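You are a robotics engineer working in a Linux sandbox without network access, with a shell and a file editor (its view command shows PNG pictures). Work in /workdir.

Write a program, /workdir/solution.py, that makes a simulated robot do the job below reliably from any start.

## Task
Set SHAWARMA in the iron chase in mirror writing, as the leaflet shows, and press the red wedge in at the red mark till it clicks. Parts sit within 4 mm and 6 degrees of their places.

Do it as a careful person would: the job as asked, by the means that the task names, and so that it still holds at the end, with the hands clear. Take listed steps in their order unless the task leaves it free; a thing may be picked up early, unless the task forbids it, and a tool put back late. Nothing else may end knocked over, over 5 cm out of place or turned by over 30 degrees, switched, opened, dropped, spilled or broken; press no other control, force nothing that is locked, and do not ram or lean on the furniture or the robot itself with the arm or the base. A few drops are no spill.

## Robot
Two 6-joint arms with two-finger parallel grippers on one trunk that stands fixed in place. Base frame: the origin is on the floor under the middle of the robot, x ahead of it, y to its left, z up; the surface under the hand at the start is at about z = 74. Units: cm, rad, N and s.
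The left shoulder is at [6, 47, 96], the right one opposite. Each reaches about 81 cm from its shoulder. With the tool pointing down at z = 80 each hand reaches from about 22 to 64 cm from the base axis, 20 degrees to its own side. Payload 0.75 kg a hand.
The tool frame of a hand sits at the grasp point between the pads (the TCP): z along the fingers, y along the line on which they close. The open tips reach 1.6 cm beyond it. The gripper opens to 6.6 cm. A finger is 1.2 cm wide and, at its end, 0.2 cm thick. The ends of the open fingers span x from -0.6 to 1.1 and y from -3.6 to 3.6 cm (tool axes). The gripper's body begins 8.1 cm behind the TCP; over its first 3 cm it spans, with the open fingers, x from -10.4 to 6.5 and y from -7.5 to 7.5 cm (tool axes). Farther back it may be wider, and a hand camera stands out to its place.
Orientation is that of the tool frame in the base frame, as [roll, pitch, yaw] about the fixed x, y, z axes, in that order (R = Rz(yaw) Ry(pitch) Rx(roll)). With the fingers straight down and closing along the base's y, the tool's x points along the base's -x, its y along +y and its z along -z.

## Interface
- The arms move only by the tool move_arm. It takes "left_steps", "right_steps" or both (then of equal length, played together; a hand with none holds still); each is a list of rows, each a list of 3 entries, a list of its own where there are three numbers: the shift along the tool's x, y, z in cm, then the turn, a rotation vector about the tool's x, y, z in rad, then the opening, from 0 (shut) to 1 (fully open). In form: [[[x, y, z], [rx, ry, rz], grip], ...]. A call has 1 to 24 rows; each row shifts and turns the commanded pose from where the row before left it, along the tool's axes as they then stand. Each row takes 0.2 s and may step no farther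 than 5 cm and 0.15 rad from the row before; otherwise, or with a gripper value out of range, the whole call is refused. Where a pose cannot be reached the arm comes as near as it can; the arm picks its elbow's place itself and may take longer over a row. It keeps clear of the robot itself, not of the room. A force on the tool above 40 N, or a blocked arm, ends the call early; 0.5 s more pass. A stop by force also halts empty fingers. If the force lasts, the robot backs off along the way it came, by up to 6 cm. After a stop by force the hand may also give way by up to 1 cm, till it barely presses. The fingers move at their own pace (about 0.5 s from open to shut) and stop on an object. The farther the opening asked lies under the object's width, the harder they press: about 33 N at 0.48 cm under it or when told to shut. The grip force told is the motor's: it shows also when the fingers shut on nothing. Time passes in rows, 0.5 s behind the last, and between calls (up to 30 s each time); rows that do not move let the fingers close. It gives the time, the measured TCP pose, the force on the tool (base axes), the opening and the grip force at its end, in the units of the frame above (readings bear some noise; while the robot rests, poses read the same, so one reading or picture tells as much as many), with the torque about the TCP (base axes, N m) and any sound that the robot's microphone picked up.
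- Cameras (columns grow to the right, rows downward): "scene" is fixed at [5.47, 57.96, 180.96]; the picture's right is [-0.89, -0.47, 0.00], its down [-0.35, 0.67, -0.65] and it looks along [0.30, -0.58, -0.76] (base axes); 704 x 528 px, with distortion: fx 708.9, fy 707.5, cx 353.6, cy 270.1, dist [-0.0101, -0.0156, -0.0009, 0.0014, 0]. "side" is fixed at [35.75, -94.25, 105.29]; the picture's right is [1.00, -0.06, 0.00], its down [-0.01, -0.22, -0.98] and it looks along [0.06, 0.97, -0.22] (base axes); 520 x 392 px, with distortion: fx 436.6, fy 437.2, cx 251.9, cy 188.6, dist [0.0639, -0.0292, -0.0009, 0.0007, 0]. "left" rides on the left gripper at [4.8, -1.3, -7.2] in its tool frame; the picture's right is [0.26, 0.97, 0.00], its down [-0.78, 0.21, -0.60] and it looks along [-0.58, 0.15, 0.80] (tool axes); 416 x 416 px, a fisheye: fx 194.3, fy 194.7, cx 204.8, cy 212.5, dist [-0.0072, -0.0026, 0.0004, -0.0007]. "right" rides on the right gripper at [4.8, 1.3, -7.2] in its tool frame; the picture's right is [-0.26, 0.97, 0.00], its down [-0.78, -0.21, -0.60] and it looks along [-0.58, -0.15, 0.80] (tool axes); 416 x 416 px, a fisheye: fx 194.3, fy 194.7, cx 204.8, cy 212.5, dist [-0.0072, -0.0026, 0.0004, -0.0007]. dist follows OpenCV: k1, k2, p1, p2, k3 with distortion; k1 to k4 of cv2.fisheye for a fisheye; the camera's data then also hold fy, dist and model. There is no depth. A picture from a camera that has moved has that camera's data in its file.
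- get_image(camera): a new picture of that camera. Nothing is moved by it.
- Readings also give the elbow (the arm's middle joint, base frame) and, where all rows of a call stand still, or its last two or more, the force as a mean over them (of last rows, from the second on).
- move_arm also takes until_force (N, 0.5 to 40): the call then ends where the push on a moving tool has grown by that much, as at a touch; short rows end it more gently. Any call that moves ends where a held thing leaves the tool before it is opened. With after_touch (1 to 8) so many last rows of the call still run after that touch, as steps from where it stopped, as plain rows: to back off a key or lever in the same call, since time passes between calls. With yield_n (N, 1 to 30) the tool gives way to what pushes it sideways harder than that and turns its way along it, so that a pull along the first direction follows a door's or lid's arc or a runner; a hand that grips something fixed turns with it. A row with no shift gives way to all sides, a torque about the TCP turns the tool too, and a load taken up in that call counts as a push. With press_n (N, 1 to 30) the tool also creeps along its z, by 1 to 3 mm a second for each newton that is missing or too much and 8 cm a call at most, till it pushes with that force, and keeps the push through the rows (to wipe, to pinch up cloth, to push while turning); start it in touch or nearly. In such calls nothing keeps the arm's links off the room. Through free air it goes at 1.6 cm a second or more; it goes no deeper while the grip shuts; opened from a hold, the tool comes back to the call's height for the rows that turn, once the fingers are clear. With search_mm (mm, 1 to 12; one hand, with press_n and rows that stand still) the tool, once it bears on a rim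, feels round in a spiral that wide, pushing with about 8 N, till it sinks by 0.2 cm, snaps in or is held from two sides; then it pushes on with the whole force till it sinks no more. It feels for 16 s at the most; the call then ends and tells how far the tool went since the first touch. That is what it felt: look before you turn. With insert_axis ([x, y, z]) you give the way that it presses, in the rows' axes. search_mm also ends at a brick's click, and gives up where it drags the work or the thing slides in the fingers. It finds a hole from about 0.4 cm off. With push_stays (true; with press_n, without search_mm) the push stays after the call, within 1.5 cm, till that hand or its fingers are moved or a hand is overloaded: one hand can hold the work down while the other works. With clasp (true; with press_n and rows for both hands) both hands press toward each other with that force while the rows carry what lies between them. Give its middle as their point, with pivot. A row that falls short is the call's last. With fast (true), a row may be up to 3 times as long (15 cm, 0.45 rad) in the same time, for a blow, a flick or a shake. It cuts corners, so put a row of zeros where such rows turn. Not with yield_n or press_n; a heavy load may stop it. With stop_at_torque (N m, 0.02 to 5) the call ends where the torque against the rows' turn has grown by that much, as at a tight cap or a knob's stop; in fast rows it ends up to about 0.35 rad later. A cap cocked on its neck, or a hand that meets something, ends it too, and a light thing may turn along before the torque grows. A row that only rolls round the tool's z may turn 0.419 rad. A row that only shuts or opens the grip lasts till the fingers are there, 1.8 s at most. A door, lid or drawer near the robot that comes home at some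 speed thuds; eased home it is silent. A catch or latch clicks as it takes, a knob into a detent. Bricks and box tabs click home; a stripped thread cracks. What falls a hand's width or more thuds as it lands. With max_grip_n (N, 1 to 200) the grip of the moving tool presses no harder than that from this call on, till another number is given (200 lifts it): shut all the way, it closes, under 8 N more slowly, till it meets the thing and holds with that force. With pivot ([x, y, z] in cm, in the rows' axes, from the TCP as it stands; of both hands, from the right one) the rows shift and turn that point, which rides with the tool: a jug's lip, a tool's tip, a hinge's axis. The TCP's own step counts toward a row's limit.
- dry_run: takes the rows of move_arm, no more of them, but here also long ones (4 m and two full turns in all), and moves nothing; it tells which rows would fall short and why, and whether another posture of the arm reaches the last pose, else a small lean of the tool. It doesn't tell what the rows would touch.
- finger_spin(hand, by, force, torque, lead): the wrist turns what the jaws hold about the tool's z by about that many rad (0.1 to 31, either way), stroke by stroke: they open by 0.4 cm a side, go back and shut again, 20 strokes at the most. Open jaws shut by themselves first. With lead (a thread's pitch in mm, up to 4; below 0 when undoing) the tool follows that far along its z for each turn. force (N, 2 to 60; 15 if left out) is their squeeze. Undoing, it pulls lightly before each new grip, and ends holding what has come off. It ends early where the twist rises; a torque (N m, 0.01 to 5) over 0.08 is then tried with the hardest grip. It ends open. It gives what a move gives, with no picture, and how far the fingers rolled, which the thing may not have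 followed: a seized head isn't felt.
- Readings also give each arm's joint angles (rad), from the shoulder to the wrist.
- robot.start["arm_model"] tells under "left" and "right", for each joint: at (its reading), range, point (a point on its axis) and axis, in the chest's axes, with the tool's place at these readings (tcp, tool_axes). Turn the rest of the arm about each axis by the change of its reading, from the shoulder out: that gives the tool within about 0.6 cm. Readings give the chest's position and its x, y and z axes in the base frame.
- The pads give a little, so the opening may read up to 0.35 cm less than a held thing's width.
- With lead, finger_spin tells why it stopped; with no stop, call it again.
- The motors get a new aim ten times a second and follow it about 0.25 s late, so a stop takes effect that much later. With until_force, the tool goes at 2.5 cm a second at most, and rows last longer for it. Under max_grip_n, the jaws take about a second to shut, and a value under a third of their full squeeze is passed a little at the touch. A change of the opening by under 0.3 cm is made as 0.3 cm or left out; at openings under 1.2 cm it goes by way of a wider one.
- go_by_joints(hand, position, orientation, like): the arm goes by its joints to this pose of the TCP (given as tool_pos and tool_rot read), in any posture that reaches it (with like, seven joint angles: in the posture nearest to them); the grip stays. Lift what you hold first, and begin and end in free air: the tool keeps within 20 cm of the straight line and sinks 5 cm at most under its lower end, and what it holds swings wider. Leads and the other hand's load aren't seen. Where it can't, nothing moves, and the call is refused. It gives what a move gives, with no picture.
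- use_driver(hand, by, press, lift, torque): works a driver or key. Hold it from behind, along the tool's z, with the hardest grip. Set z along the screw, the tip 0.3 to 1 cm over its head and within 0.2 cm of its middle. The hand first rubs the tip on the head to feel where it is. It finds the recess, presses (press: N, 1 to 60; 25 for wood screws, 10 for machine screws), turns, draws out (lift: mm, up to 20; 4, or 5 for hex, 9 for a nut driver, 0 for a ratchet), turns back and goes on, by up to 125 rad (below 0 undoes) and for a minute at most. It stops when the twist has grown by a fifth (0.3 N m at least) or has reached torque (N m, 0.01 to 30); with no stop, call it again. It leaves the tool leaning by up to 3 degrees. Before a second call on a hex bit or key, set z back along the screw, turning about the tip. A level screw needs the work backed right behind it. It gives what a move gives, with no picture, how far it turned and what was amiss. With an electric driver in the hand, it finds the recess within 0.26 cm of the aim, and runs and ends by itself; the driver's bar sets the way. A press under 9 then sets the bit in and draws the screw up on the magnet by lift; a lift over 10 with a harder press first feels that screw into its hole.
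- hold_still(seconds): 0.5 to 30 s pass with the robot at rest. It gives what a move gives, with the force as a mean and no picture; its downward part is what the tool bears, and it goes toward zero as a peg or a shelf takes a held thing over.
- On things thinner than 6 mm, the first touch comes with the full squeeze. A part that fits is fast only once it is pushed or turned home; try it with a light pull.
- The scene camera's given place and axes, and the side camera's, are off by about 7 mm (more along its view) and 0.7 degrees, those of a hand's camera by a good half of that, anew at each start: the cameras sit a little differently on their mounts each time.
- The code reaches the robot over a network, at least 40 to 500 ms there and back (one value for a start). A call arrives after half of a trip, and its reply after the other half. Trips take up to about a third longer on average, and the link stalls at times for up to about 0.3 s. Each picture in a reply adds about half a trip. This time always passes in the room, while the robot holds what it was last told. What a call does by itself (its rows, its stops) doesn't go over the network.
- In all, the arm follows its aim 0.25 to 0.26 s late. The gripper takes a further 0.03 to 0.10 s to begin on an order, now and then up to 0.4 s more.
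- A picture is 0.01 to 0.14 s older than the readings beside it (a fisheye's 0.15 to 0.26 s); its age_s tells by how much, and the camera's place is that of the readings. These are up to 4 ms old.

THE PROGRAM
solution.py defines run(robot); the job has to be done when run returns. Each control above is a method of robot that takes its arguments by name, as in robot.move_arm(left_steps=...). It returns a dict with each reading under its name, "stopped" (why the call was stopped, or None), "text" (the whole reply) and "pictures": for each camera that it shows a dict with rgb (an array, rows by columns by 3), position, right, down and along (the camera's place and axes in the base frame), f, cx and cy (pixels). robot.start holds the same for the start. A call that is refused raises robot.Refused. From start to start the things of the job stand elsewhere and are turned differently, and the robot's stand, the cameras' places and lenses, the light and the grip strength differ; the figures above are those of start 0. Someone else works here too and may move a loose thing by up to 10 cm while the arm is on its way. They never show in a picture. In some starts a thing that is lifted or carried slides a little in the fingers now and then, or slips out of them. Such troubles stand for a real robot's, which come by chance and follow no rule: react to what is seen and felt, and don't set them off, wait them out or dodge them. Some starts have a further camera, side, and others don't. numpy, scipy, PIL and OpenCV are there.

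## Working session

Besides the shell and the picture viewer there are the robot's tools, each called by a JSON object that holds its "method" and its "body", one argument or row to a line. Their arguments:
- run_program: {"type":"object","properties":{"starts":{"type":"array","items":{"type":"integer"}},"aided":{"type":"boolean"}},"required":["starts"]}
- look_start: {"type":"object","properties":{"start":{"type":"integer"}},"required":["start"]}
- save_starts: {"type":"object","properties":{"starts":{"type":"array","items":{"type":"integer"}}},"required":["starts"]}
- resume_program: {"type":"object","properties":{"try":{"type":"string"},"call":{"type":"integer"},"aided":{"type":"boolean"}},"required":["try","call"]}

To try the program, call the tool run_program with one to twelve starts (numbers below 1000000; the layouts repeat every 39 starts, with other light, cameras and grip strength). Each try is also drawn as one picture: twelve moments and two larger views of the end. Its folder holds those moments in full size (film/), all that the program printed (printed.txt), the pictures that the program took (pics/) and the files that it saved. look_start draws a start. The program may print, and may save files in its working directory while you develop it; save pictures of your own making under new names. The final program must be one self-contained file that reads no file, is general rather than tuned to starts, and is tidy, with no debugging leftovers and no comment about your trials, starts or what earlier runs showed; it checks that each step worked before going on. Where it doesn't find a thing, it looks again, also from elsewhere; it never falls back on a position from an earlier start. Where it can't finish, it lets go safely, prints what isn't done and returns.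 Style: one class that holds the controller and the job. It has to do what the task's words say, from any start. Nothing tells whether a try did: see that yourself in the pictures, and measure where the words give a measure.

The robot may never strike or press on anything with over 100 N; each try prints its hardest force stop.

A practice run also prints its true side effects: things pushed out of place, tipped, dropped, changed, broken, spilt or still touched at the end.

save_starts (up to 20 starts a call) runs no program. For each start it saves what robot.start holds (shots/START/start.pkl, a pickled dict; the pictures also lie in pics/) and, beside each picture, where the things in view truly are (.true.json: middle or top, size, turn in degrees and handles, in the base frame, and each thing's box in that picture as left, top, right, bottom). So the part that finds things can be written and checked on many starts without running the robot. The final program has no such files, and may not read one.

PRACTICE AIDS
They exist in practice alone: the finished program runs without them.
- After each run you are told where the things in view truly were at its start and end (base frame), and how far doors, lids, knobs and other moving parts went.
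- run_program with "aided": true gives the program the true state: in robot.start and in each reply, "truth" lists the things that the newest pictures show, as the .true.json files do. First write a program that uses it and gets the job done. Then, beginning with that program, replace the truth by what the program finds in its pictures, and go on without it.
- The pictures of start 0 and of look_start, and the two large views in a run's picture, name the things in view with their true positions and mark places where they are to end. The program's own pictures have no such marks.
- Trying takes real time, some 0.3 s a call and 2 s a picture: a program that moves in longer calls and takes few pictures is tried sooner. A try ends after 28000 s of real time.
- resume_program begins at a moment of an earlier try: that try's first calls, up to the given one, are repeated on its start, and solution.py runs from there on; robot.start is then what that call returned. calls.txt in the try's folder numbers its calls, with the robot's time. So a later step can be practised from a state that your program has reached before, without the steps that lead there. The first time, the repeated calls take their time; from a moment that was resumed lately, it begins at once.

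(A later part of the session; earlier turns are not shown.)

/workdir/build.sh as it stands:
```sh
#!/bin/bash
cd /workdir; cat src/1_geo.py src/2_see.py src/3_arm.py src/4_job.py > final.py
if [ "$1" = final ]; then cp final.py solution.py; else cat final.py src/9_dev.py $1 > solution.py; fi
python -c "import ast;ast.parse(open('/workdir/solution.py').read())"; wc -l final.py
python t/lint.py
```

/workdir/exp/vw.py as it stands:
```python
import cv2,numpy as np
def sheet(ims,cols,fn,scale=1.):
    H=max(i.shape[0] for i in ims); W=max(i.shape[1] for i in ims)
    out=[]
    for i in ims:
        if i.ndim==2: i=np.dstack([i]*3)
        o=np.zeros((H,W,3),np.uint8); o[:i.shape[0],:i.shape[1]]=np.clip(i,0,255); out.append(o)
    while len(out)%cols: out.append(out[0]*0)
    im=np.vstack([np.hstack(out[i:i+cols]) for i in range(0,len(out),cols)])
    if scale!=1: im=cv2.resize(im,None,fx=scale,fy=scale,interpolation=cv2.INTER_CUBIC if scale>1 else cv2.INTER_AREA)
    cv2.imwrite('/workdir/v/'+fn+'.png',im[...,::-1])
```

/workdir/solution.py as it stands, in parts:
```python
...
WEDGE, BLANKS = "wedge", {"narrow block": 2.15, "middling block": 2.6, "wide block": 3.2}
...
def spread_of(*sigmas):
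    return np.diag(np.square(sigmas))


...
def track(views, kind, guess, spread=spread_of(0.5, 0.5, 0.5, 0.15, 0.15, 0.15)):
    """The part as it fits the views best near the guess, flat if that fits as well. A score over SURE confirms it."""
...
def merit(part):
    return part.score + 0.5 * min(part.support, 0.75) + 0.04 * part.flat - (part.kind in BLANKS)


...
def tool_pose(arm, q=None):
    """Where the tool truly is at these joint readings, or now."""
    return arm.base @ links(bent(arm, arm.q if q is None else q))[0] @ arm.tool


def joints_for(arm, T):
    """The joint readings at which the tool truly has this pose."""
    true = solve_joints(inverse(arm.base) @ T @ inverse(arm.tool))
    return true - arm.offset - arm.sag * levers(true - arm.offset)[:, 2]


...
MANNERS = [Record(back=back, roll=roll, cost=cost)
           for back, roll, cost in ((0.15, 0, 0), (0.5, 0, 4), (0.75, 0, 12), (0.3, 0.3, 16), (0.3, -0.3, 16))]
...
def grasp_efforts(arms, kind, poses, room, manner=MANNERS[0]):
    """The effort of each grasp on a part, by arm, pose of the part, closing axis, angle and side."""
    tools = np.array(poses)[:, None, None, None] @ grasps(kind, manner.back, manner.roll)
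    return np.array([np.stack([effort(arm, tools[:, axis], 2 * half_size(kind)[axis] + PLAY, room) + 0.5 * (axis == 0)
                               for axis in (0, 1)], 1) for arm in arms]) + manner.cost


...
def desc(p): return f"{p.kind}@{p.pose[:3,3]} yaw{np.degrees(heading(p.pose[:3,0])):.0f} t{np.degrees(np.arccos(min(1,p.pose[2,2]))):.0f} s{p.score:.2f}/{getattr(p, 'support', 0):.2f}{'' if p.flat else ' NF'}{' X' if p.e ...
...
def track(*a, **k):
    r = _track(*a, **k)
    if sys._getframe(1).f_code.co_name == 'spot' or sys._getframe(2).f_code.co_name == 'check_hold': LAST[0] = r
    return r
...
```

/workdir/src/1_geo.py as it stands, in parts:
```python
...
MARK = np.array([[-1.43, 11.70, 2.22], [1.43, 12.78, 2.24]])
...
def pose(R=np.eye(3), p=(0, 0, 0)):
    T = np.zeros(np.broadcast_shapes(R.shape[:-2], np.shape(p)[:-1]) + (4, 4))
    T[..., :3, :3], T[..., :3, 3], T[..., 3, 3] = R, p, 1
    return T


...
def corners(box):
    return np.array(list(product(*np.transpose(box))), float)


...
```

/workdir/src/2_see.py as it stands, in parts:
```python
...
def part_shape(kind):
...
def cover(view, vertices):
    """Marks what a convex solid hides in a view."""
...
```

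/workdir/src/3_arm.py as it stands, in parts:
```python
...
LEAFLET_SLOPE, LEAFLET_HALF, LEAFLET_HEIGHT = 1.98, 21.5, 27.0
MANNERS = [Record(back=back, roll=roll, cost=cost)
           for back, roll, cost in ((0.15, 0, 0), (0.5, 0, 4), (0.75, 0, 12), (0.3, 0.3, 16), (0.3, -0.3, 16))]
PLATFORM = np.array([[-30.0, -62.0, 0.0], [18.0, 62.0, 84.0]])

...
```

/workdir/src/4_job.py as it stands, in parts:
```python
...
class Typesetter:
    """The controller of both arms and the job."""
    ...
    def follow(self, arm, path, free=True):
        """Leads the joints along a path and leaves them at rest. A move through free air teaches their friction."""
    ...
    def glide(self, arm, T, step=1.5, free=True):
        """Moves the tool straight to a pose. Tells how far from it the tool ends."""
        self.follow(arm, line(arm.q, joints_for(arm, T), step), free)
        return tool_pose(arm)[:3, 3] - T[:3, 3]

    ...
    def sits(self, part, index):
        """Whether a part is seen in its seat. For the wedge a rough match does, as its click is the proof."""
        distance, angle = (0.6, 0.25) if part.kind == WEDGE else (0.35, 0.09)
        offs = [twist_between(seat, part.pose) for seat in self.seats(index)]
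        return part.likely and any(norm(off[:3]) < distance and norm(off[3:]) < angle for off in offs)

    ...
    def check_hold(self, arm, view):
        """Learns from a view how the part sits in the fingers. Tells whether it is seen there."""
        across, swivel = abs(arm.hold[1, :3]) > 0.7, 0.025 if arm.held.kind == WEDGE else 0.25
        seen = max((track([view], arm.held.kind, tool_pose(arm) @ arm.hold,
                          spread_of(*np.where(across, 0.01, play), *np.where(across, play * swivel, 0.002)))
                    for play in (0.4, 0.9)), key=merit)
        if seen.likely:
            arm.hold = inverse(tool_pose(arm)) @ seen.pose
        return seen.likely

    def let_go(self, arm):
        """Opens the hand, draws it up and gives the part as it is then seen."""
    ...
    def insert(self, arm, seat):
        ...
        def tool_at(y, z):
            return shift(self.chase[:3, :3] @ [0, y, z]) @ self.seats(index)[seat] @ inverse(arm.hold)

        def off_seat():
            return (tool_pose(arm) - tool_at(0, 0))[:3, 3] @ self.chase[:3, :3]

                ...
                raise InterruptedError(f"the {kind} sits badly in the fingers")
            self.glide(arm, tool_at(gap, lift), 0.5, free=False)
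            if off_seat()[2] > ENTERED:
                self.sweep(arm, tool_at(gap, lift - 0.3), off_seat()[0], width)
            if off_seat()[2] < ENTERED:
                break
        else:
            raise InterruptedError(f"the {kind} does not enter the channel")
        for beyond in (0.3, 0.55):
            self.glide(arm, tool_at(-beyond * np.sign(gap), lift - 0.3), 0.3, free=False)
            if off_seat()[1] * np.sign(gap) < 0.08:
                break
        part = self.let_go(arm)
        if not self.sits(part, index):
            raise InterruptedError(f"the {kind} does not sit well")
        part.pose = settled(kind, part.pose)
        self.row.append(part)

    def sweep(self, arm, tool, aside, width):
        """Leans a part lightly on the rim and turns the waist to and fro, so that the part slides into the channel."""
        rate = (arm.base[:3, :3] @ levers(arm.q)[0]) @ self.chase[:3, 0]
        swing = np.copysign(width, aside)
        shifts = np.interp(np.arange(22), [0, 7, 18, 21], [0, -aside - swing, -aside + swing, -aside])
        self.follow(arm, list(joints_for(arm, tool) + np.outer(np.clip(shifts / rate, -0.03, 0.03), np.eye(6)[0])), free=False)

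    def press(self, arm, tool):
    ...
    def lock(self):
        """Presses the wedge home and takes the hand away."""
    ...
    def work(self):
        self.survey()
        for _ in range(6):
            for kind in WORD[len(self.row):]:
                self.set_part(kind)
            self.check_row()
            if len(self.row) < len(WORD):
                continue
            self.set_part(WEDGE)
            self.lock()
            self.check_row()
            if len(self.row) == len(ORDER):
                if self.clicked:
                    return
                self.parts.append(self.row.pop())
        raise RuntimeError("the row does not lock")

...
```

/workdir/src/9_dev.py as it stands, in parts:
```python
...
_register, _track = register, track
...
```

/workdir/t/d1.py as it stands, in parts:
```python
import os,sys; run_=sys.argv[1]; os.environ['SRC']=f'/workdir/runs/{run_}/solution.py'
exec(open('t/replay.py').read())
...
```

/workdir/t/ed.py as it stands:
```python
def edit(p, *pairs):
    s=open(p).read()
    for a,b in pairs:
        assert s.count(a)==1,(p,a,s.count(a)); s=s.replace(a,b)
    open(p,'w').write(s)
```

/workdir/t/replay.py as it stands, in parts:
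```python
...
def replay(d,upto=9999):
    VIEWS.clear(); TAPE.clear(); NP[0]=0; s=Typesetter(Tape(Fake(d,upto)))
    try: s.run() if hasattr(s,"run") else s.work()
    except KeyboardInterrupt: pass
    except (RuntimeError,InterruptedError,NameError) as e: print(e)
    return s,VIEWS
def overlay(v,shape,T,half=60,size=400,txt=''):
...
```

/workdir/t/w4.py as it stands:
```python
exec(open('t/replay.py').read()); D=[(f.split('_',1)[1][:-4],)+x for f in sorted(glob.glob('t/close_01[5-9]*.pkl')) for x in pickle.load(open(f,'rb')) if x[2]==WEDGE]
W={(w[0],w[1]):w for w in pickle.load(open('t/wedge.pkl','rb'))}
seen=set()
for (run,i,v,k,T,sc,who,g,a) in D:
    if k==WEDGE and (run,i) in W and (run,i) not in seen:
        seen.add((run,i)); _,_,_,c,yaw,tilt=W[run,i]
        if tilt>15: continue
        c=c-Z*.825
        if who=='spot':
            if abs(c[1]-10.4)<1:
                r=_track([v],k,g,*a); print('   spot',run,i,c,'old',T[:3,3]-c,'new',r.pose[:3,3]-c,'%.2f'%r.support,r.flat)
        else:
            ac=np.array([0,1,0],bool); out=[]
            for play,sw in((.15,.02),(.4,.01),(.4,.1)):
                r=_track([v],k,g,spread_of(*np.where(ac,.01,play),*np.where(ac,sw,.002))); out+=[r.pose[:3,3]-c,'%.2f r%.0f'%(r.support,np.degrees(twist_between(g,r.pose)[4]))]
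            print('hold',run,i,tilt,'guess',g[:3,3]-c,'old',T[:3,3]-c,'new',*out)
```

```bash
cd /workdir && python - <<'E'
s=open('t/w4.py').read()
s=s.replace("        c=c-Z*.825\n","        c=c-Z*.825; cover(v,corners(MARK))\n").replace("((.15,.02),(.4,.01),(.4,.1))","((.4,.01),(.4,.1),(.9,.225))").replace(",'old',T[:3,3]-c","")
open('t/w5.py','w').write(s)
E
python t/w5.py
```

```text
hold 015_start0 100 1 guess [-0.04 -0.25  0.05] new [-0.03  0.23 -0.04] 0.96 r-0 [-0.03  0.2  -0.06] 0.89 r7 [-0.03  0.21 -0.07] 0.87 r9
   spot 015_start0 101 [ 0.   10.5   2.38] new [-0.03  0.23 -0.07] 0.94 True
hold 015_start26 111 1 guess [ 0.16  0.04 -0.12] new [-0.08  0.04 -0.07] 0.91 r0 [-0.04  0.04  0.04] 0.91 r1 [-0.03  0.04  0.06] 0.94 r1
hold 015_start26 115 0 guess [-0.03 -0.16  0.11] new [-0.03 -0.03  0.03] 0.96 r-0 [-0.03 -0.01 -0.04] 0.93 r-1 [-0.03 -0.01 -0.06] 0.93 r-2
   spot 015_start26 116 [ 0.   10.4   2.38] new [-0.01  0.04 -0.08] 0.95 True
   spot 015_start26 121 [ 0.   10.4   2.38] new [-0.02  0.1  -0.09] 0.93 True
   spot 015_start26 122 [ 0.   10.4   2.38] new [ 0.    0.16 -0.08] 0.89 True
hold 015_start26 123 0 guess [0.03 0.25 0.05] new [0.03 0.   0.05] 0.94 r0 [ 0.03 -0.02 -0.02] 0.94 r1 [ 0.03 -0.03 -0.03] 0.94 r2
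   spot 015_start26 124 [ 0.1  10.2   2.28] new [0.01 0.02 0.02] 0.97 True
hold 015_start34 64 0 guess [-0.08  0.27 -0.03] new [-0.08  0.06  0.07] 0.97 r0 [-0.08  0.06  0.07] 0.97 r0 [-0.08  0.06  0.07] 0.97 r0
   spot 015_start34 65 [ 0.   10.4   2.38] new [-0.02  0.37 -0.08] 0.61 True
hold 015_start37 168 1 guess [-0.03  0.22  0.03] new [-0.03  0.08  0.  ] 0.93 r-0 [-0.03  0.07  0.  ] 0.93 r-0 [-0.03  0.07  0.  ] 0.93 r-0
   spot 015_start37 169 [ 0.   10.5   2.38] new [ 0.    0.07 -0.02] 0.90 True
hold 015_start9 58 0 guess [ 0.01  0.05 -0.19] new [0.   0.01 0.02] 0.89 r0 [0.   0.03 0.02] 0.93 r1 [0.   0.04 0.03] 0.93 r1
   spot 015_start9 59 [ 0.   10.4   2.38] new [ 0.02  0.1  -0.08] 0.97 True
hold 016_start10 64 0 guess [0.02 0.   0.05] new [0.01 0.07 0.04] 0.93 r0 [0.01 0.07 0.04] 0.96 r2 [0.01 0.07 0.04] 0.96 r2
   spot 016_start10 65 [ 0.   10.4   2.38] new [ 0.04  0.05 -0.04] 0.96 True
hold 016_start14 71 0 guess [-0.07  0.06 -0.04] new [-0.07 -0.05  0.12] 0.90 r0 [-0.07 -0.05  0.12] 0.90 r0 [-0.07 -0.05  0.12] 0.90 r0
hold 016_start14 72 1 guess [-0.05 -0.02  0.22] new [-0.05 -0.01  0.08] 0.86 r-0 [-0.05 -0.    0.11] 0.86 r-1 [-0.05 -0.    0.11] 0.86 r-1
   spot 016_start14 73 [ 0.   10.5   2.38] new [ 0.01 -0.03 -0.08] 0.94 True
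hold 016_start2 56 0 guess [ 0.07 -0.09  0.04] new [0.07 0.1  0.04] 0.78 r0 [0.07 0.09 0.06] 0.91 r2 [0.07 0.09 0.07] 0.91 r2
   spot 016_start2 57 [ 0.   10.4   2.38] new [ 0.05  0.12 -0.1 ] 0.90 True
hold 016_start31 90 0 guess [-0.04  0.03  0.06] new [-0.04  0.34 -0.09] 0.86 r0 [-0.04  0.33 -0.11] 0.94 r-7 [-0.04  0.34 -0.12] 0.94 r-8
   spot 016_start31 91 [ 0.   10.3   2.38] new [-0.06  0.07 -0.04] 0.97 True
hold 016_start36 58 0 guess [-0.02  0.    0.14] new [-0.02 -0.02 -0.01] 0.97 r-0 [-0.02 -0.01 -0.01] 0.97 r-0 [-0.02 -0.01 -0.01] 0.97 r-0
   spot 016_start36 59 [ 0.   10.5   2.38] new [ 0.03  0.08 -0.06] 0.97 True
hold 016_start6 76 0 guess [-0.05  0.07 -0.17] new [-0.05  0.04 -0.04] 0.94 r0 [-0.04  0.05 -0.01] 0.97 r0 [-0.04  0.05  0.  ] 0.97 r0
hold 016_start6 82 1 guess [ 0.02 -0.08  0.02] new [0.02 0.03 0.18] 0.97 r0 [0.02 0.04 0.08] 0.97 r1 [0.02 0.04 0.09] 0.97 r1
   spot 016_start6 83 [ 0.   10.5   2.38] new [-0.02  0.07 -0.08] 0.89 True
hold 018_start15 60 0 guess [-0.25  0.07  0.02] new [ 0.03  0.07 -0.12] 0.97 r-0 [-0.03  0.07 -0.01] 0.97 r-2 [-0.02  0.07 -0.01] 0.97 r-2
hold 018_start15 64 0 guess [-0.03  0.14  0.03] new [-0.04  0.01  0.05] 0.97 r0 [-0.04  0.    0.03] 0.97 r0 [-0.04  0.    0.03] 0.97 r0
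   spot 018_start15 65 [ 0.   10.2   2.28] new [-0.03  0.02  0.01] 0.94 True
   spot 018_start15 69 [ 0.   10.2   2.28] new [-0.05  0.04 -0.01] 0.82 True
   spot 018_start15 70 [ 0.   10.2   2.28] new [-0.04  0.03  0.01] 0.97 True
hold 018_start15 71 2 guess [-0.01  0.14  0.44] new [-0.01  0.11  0.29] 0.89 r0 [-0.01  0.05  0.13] 0.94 r2 [-0.01  0.04  0.08] 0.94 r3
   spot 018_start15 72 [ 0.1  10.2   2.28] new [-0.06  0.    0.02] 0.97 True
   spot 018_start15 76 [ 0.1  10.2   2.28] new [-0.06  0.01  0.  ] 0.97 True
   spot 018_start15 77 [ 0.1  10.2   2.28] new [-0.07  0.02  0.02] 0.97 True
hold 018_start15 78 1 guess [-0.06  0.25  0.07] new [-0.06  0.04  0.09] 0.97 r0 [-0.06  0.01  0.03] 0.91 r1 [-0.06  0.01  0.02] 0.91 r1
   spot 018_start15 79 [ 0.1  10.2   2.28] new [-0.04  0.    0.02] 0.97 True
   spot 018_start15 83 [ 0.   10.2   2.28] new [0.04 0.05 0.01] 0.97 True
   spot 018_start15 84 [ 0.   10.2   2.28] new [0.03 0.04 0.02] 0.97 True
hold 018_start15 85 1 guess [ 0.01 -0.1   0.09] new [ 0.02  0.07 -0.04] 0.97 r0 [ 0.02  0.09 -0.07] 0.97 r1 [ 0.02  0.1  -0.08] 0.97 r1
   spot 018_start15 86 [ 0.   10.5   2.38] new [ 0.02  0.06 -0.05] 0.97 True
hold 018_start21 56 1 guess [0.01 0.13 0.04] new [0.01 0.05 0.01] 0.84 r-0 [ 0.01  0.04 -0.13] 0.86 r-1 [ 0.01  0.02 -0.21] 0.94 r-2
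   spot 018_start21 57 [ 0.   10.5   2.38] new [-0.    0.27 -0.07] 0.63 True
hold 018_start22 61 1 guess [-0.06  0.03 -0.1 ] new [-0.06  0.03 -0.03] 0.97 r-0 [-0.06  0.03 -0.03] 0.97 r-0 [-0.06  0.03 -0.02] 0.97 r-0
hold 018_start22 65 1 guess [-0.11  0.16  0.08] new [-0.11  0.11  0.08] 0.94 r-0 [-0.11  0.11  0.08] 0.94 r-0 [-0.11  0.11  0.08] 0.94 r-0
   spot 018_start22 66 [ 0.1  10.4   2.28] new [-0.08  0.08  0.  ] 0.86 True
hold 018_start27 73 0 guess [-0.01  0.06  0.02] new [-0.01 -0.06 -0.01] 0.94 r0 [-0.01 -0.02  0.08] 0.97 r1 [-0.01 -0.02  0.09] 0.97 r1
hold 018_start27 77 1 guess [-0.03 -0.18  0.47] new [-0.03 -0.08  0.22] 0.97 r0 [-0.02 -0.06  0.09] 0.97 r1 [-0.02 -0.05  0.01] 0.97 r1
   spot 018_start27 78 [ 0.   10.5   2.28] new [0.03 0.02 0.01] 0.94 True
hold 018_start4 54 0 guess [-0.09 -0.1   0.09] new [-0.09 -0.04 -0.1 ] 0.97 r-0 [-0.09 -0.07  0.02] 0.97 r-1 [-0.09 -0.07  0.01] 0.97 r-1
hold 018_start4 58 0 guess [-0.07  0.03  0.04] new [-0.06  0.02  0.04] 0.97 r0 [-0.06  0.02  0.04] 0.97 r0 [-0.06  0.02  0.04] 0.97 r0
   spot 018_start4 59 [ 0.   10.5   2.28] new [ 0.01 -0.    0.03] 0.95 True
hold 018_start8 65 0 guess [-0.01  0.08 -0.04] new [ 0.01  0.04 -0.1 ] 0.95 r0 [ 0.02  0.03 -0.18] 0.97 r1 [ 0.02  0.03 -0.2 ] 0.97 r1
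hold 018_start8 69 0 guess [0.03 0.16 0.11] new [0.03 0.09 0.12] 0.97 r-0 [0.03 0.09 0.13] 0.97 r-0 [0.03 0.09 0.14] 0.97 r-0
   spot 018_start8 70 [ 0.   10.2   2.38] new [ 0.04  0.07 -0.06] 0.97 True
```

```bash
cd /workdir && head -1 t/w4.py > t/w6.py && cat >> t/w6.py <<'E'
ims=[];seen=set()
for (run,i,v,k,T,sc,who,g,a) in D:
    if (run,i) in [('015_start0',100),('015_start0',101),('015_start34',65),('016_start31',90),('018_start21',57)] and (run,i) not in seen:
        seen.add((run,i)); r=_track([v],k,g,*a); print(g[:3,3],r.pose[:3,3])
        ims+=[overlay(v,part_shape(k),U,half=int(3.2*r.scale),size=400,txt=f'{run[4:]} {i} {who[:4]} {r.support:.2f}') for U in (g,r.pose)]
sheet(ims,4,'s')
E
python t/w6.py
```

```text
[ 0.06 10.45  5.62] [ 0.07 10.9   5.52]
[ 0.03 10.83  2.28] [-0.03 10.72  2.31]
[-0.   10.61  2.28] [-0.02 10.76  2.48]
[-0.14 10.43  5.73] [-0.14 10.73  5.56]
[ 0.11 10.72  2.28] [ 0.   10.75  2.31]
```

View /workdir/v/s.png

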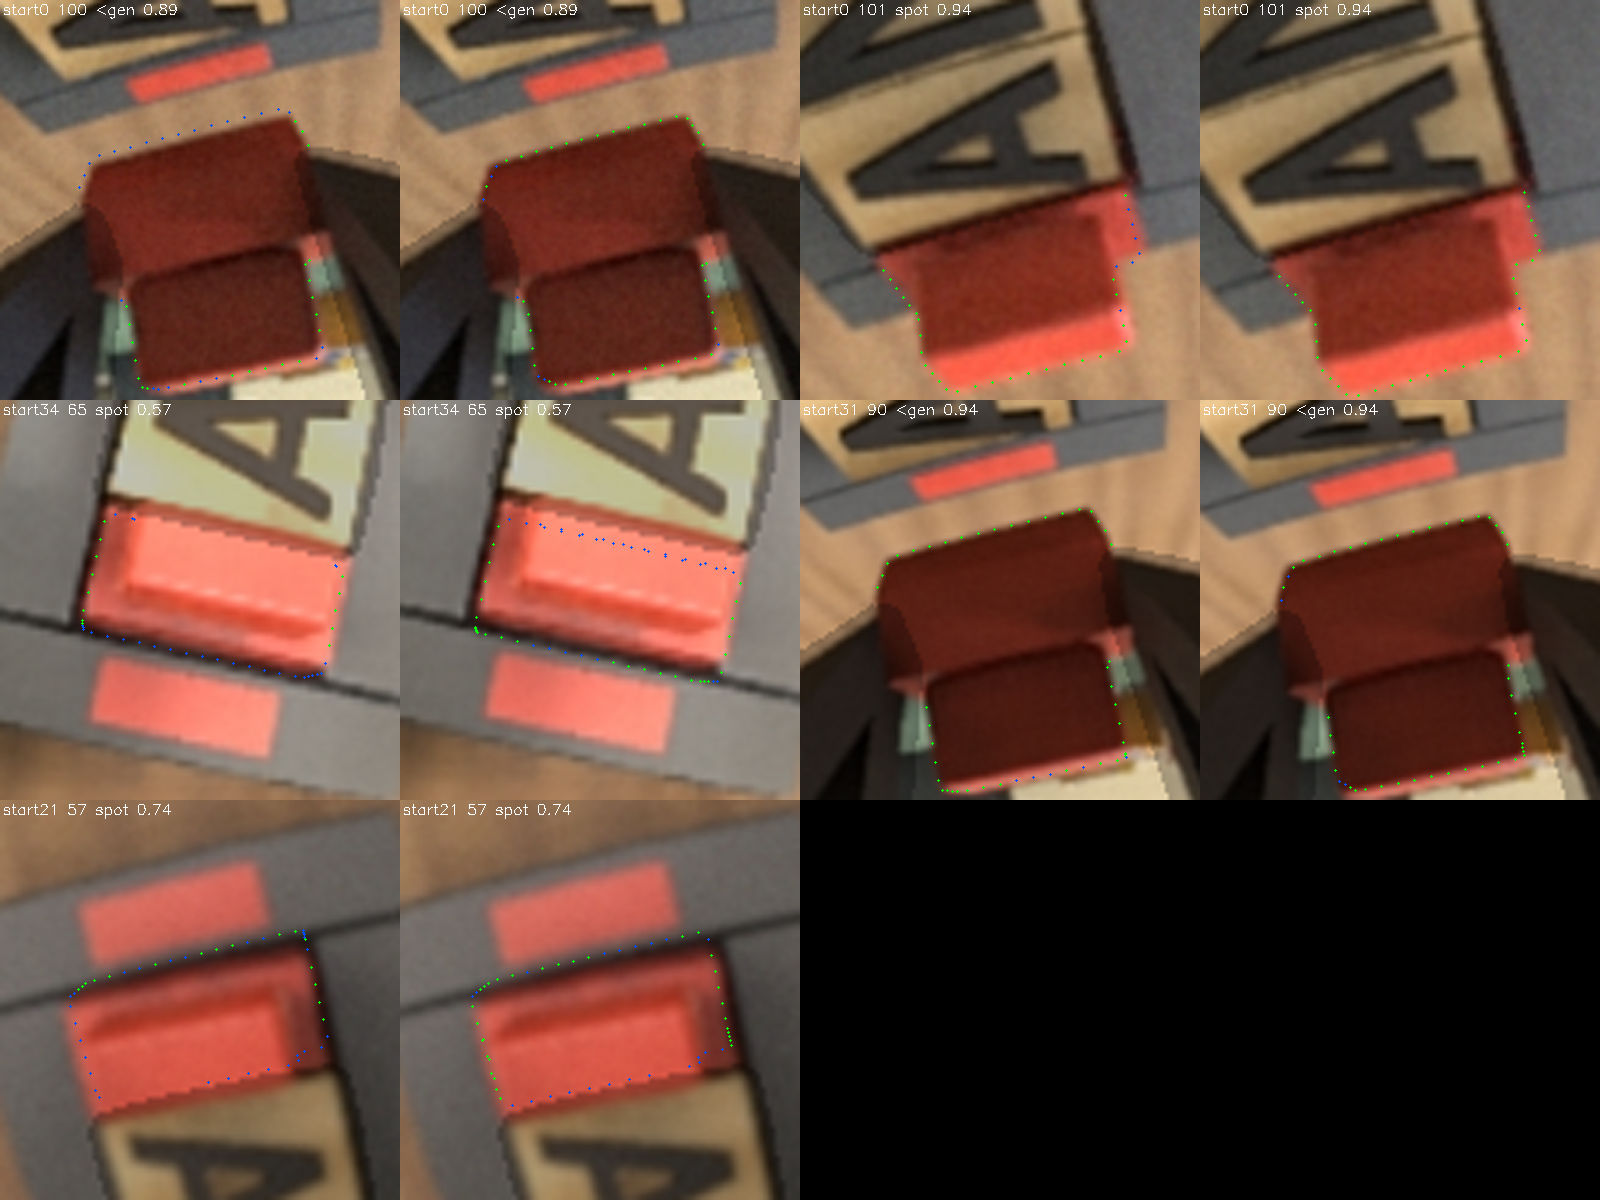

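```bash
cd /workdir && python - <<'E'
exec(open('t/ed.py').read())
s=open('src/4_job.py').read()
edit('src/4_job.py',(s[s.index("        across, swivel = abs("):s.index("        if seen.likely:\n            arm.hold")],
'''        across = abs(arm.hold[1, :3]) > 0.7
        fits = [track([view], arm.held.kind, tool_pose(arm) @ arm.hold,
                      spread_of(*np.where(across, 0.01, play), *np.where(across, play / 4, 0.002)))
                for play in (0.15, 0.4, 0.9)]
        seen = next(fit for fit in fits if merit(fit) > max(map(merit, fits)) - 0.06)
'''),
('''        for beyond in (0.3, 0.55):
            self.glide(arm, tool_at(-beyond * np.sign(gap), lift - 0.3), 0.3, free=False)
            if off_seat()[1] * np.sign(gap) < 0.08:
                break
        part = self.let_go(arm)
        if not self.sits(part, index):
''','''        for beyond, short in ((0.3, -np.inf), (0.55, 0.08)):
            if off_seat()[1] * np.sign(gap) > short and not self.clicked:
                self.glide(arm, tool_at(-beyond * np.sign(gap), lift - 0.3), 0.3, free=False)
        part = self.let_go(arm)
        if not (self.sits(part, index) or kind == WEDGE and self.clicked):
'''),
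('''            self.lock()
''','''            if not self.clicked:
                self.lock()
'''),
('''        self.follow(arm, list(joints_for(arm, tool) + np.outer(np.clip(shifts / rate, -0.03, 0.03), np.eye(6)[0])), free=False)
''','''        waist = np.outer(np.clip(shifts / rate, -0.03, 0.03), np.eye(6)[0])
        self.follow(arm, list(joints_for(arm, tool) + waist), free=False)
'''))
E
./build.sh
cat > t/p1.py <<'E'
import os,sys; run_=sys.argv[1]; os.environ['SRC']=f'/workdir/runs/{run_}/solution.py'
exec(open('t/replay.py').read())
_p=Typesetter.plan
def plan(s,part,f):
    room=s.room(s.arms[0],without=part)
    print(desc(part),s.leaflet[:2,3])
    if not part.flat:
      for m in MANNERS+[Record(back=b,roll=r,cost=0) for b in(.3,.75) for r in(.3,-.3,.5,-.5)]:
        e=grasp_efforts(s.arms,part.kind,[part.pose],room,m); print('   ',m,np.isfinite(e).sum((1,3)).tolist(),e.min())
    return _p(s,part,f)
Typesetter.plan=plan
s,V=replay(run_,int(sys.argv[2]))
E
python t/p1.py 018_start15 122; head -20 runs/018_start15/log.txt
```

```text
1382 final.py
S@[ 4.99 19.32  1.08] yaw121 t0 s0.95/0.80 [21.67  7.33]
H@[13.65 11.21  1.08] yaw-159 t0 s0.92/0.83 [21.67  7.33]
A@[-13.49 -12.86   1.08] yaw6 t0 s0.96/0.99 [21.67  7.33]
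W@[  3.35 -21.55   1.08] yaw-71 t0 s0.97/0.97 [21.67  7.33]
A@[15.13  0.77  0.69] yaw-123 t25 s0.92/0.87 NF X [21.67  7.33]
    namespace(back=0.15, roll=0, cost=0) [[[0, 0], [0, 0]], [[0, 0], [0, 0]]] inf
    namespace(back=0.5, roll=0, cost=4) [[[0, 0], [0, 0]], [[0, 0], [0, 0]]] inf
    namespace(back=0.75, roll=0, cost=12) [[[0, 0], [0, 0]], [[0, 0], [0, 0]]] inf
    namespace(back=0.3, roll=0.3, cost=16) [[[0, 0], [0, 0]], [[0, 0], [0, 0]]] inf
    namespace(back=0.3, roll=-0.3, cost=16) [[[0, 0], [0, 0]], [[0, 0], [0, 0]]] inf
    namespace(back=0.3, roll=0.3, cost=0) [[[0, 0], [0, 0]], [[0, 0], [0, 0]]] inf
    namespace(back=0.3, roll=-0.3, cost=0) [[[0, 0], [0, 0]], [[0, 0], [0, 0]]] inf
    namespace(back=0.3, roll=0.5, cost=0) [[[0, 0], [0, 10]], [[0, 0], [0, 0]]] 8.063533221848012
    namespace(back=0.3, roll=-0.5, cost=0) [[[1, 0], [10, 0]], [[0, 0], [0, 0]]] 6.059113870245385
    namespace(back=0.75, roll=0.3, cost=0) [[[0, 0], [0, 0]], [[0, 0], [0, 0]]] inf
    namespace(back=0.75, roll=-0.3, cost=0) [[[0, 0], [0, 0]], [[0, 0], [0, 0]]] inf
    namespace(back=0.75, roll=0.5, cost=0) [[[0, 5], [0, 9]], [[0, 0], [0, 0]]] 1.4812462346689101
    namespace(back=0.75, roll=-0.5, cost=0) [[[7, 0], [9, 0]], [[0, 0], [0, 0]]] 1.4992715163582073
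While setting the A: no grasp reaches the A
A@[15.14  0.73  0.74] yaw-122 t25 s0.93/0.87 NF X [21.67  7.33]
    namespace(back=0.15, roll=0, cost=0) [[[5, 2], [0, 0]], [[0, 0], [0, 0]]] 1.2491013053055893
    namespace(back=0.5, roll=0, cost=4) [[[5, 2], [0, 0]], [[0, 0], [0, 0]]] 5.236926072071047
    namespace(back=0.75, roll=0, cost=12) [[[5, 2], [0, 0]], [[0, 0], [0, 0]]] 13.228351029619493
    namespace(back=0.3, roll=0.3, cost=16) [[[6, 5], [0, 0]], [[0, 0], [0, 0]]] 17.080201125424306
    namespace(back=0.3, roll=-0.3, cost=16) [[[6, 6], [0, 0]], [[0, 0], [0, 0]]] 17.138032676036115
    namespace(back=0.3, roll=0.3, cost=0) [[[6, 5], [0, 0]], [[0, 0], [0, 0]]] 1.080201125424305
    namespace(back=0.3, roll=-0.3, cost=0) [[[6, 6], [0, 0]], [[0, 0], [0, 0]]] 1.1380326760361146
    namespace(back=0.3, roll=0.5, cost=0) [[[2, 5], [0, 12]], [[0, 0], [0, 0]]] 1.3795377031941687
    namespace(back=0.3, roll=-0.5, cost=0) [[[7, 3], [14, 0]], [[0, 0], [0, 0]]] 1.5273079902216136
    namespace(back=0.75, roll=0.3, cost=0) [[[6, 5], [0, 0]], [[0, 0], [0, 0]]] 1.0630475126142274
    namespace(back=0.75, roll=-0.3, cost=0) [[[6, 6], [0, 0]], [[0, 0], [0, 0]]] 1.121064201450301
    namespace(back=0.75, roll=0.5, cost=0) [[[2, 6], [0, 13]], [[0, 0], [0, 0]]] 1.3661443854372937
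    namespace(back=0.75, roll=-0.5, cost=0) [[[7, 3], [14, 0]], [[0, 0], [0, 0]]] 1.5108344690517779
[5|0]   reg left 231 [ 0.25 -0.2   0.12]
[7|1]   reg left 190 [0.57 0.52 0.03]
[17|5]   reg right 197 [ 1.64 -0.53 -0.1 ]
[19|6]   reg right 210 [ 0.2  -0.21 -0.07]
[21|7]   reg right 189 [-0.02 -0.17 -0.11]
[23|8]   reg right 90 [ 0.11  0.09 -0.11]
[25|9]  notice gone ['M@[ -7.38 -20.52   1.57] yaw5 t93 s0.90/0.62 NF'] new ['M@[ -7.6  -18.65   1.08] yaw43 t0 s0.92/0.91']
[25|9] SURVEY leaflet [21.67  7.33] 0.08 kit [array([38.72,  7.1 , 74.99]), array([37.56,  7.73, 74.88])] 
     E@[-12.99   0.02   1.08] yaw-85 t0 s0.90/0.72 
     H@[13.65 11.21  1.08] yaw-159 t0 s0.92/0.83 
     A@[15.43  0.06  0.08] yaw-122 t27 s0.82/0.83 NF 
     N@[ 4.59 26.06  1.08] yaw83 t0 s0.94/0.95 
     S@[ 4.99 19.32  1.08] yaw121 t0 s0.95/0.80 
     A@[-18.27  20.65   1.08] yaw145 t0 s0.97/0.93 
     A@[-13.49 -12.86   1.08] yaw6 t0 s0.96/0.99 
     R@[-12.27  -5.58   1.08] yaw-123 t0 s0.95/0.98 
     W@[  3.35 -21.55   1.08] yaw-71 t0 s0.97/0.97 
     A@[17.45  2.44  0.1 ] yaw3 t90 s0.81/0.49 
     wedge@[ 12.99 -29.72   1.08] yaw17 t0 s1.10/0.98 
     M@[ -7.55 -18.6    1.08] yaw43 t0 s0.96/0.84
```

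```bash
cd /workdir && python - <<'E'
exec(open('t/ed.py').read())
edit('src/3_arm.py',('''MANNERS = [Record(back=back, roll=roll, cost=cost)
           for back, roll, cost in ((0.15, 0, 0), (0.5, 0, 4), (0.75, 0, 12), (0.3, 0.3, 16), (0.3, -0.3, 16))]
''','''MANNERS = [Record(back=back, roll=roll, cost=cost) for back, roll, cost in (
    (0.15, 0, 0), (0.5, 0, 4), (0.75, 0, 12), (0.3, 0.3, 16), (0.3, -0.3, 16), (0.3, 0.5, 24), (0.3, -0.5, 24))]
'''))
E
./build.sh; rm -f t/close_01[0-6]*.pkl.tmp
```

```text
1382 final.py
```

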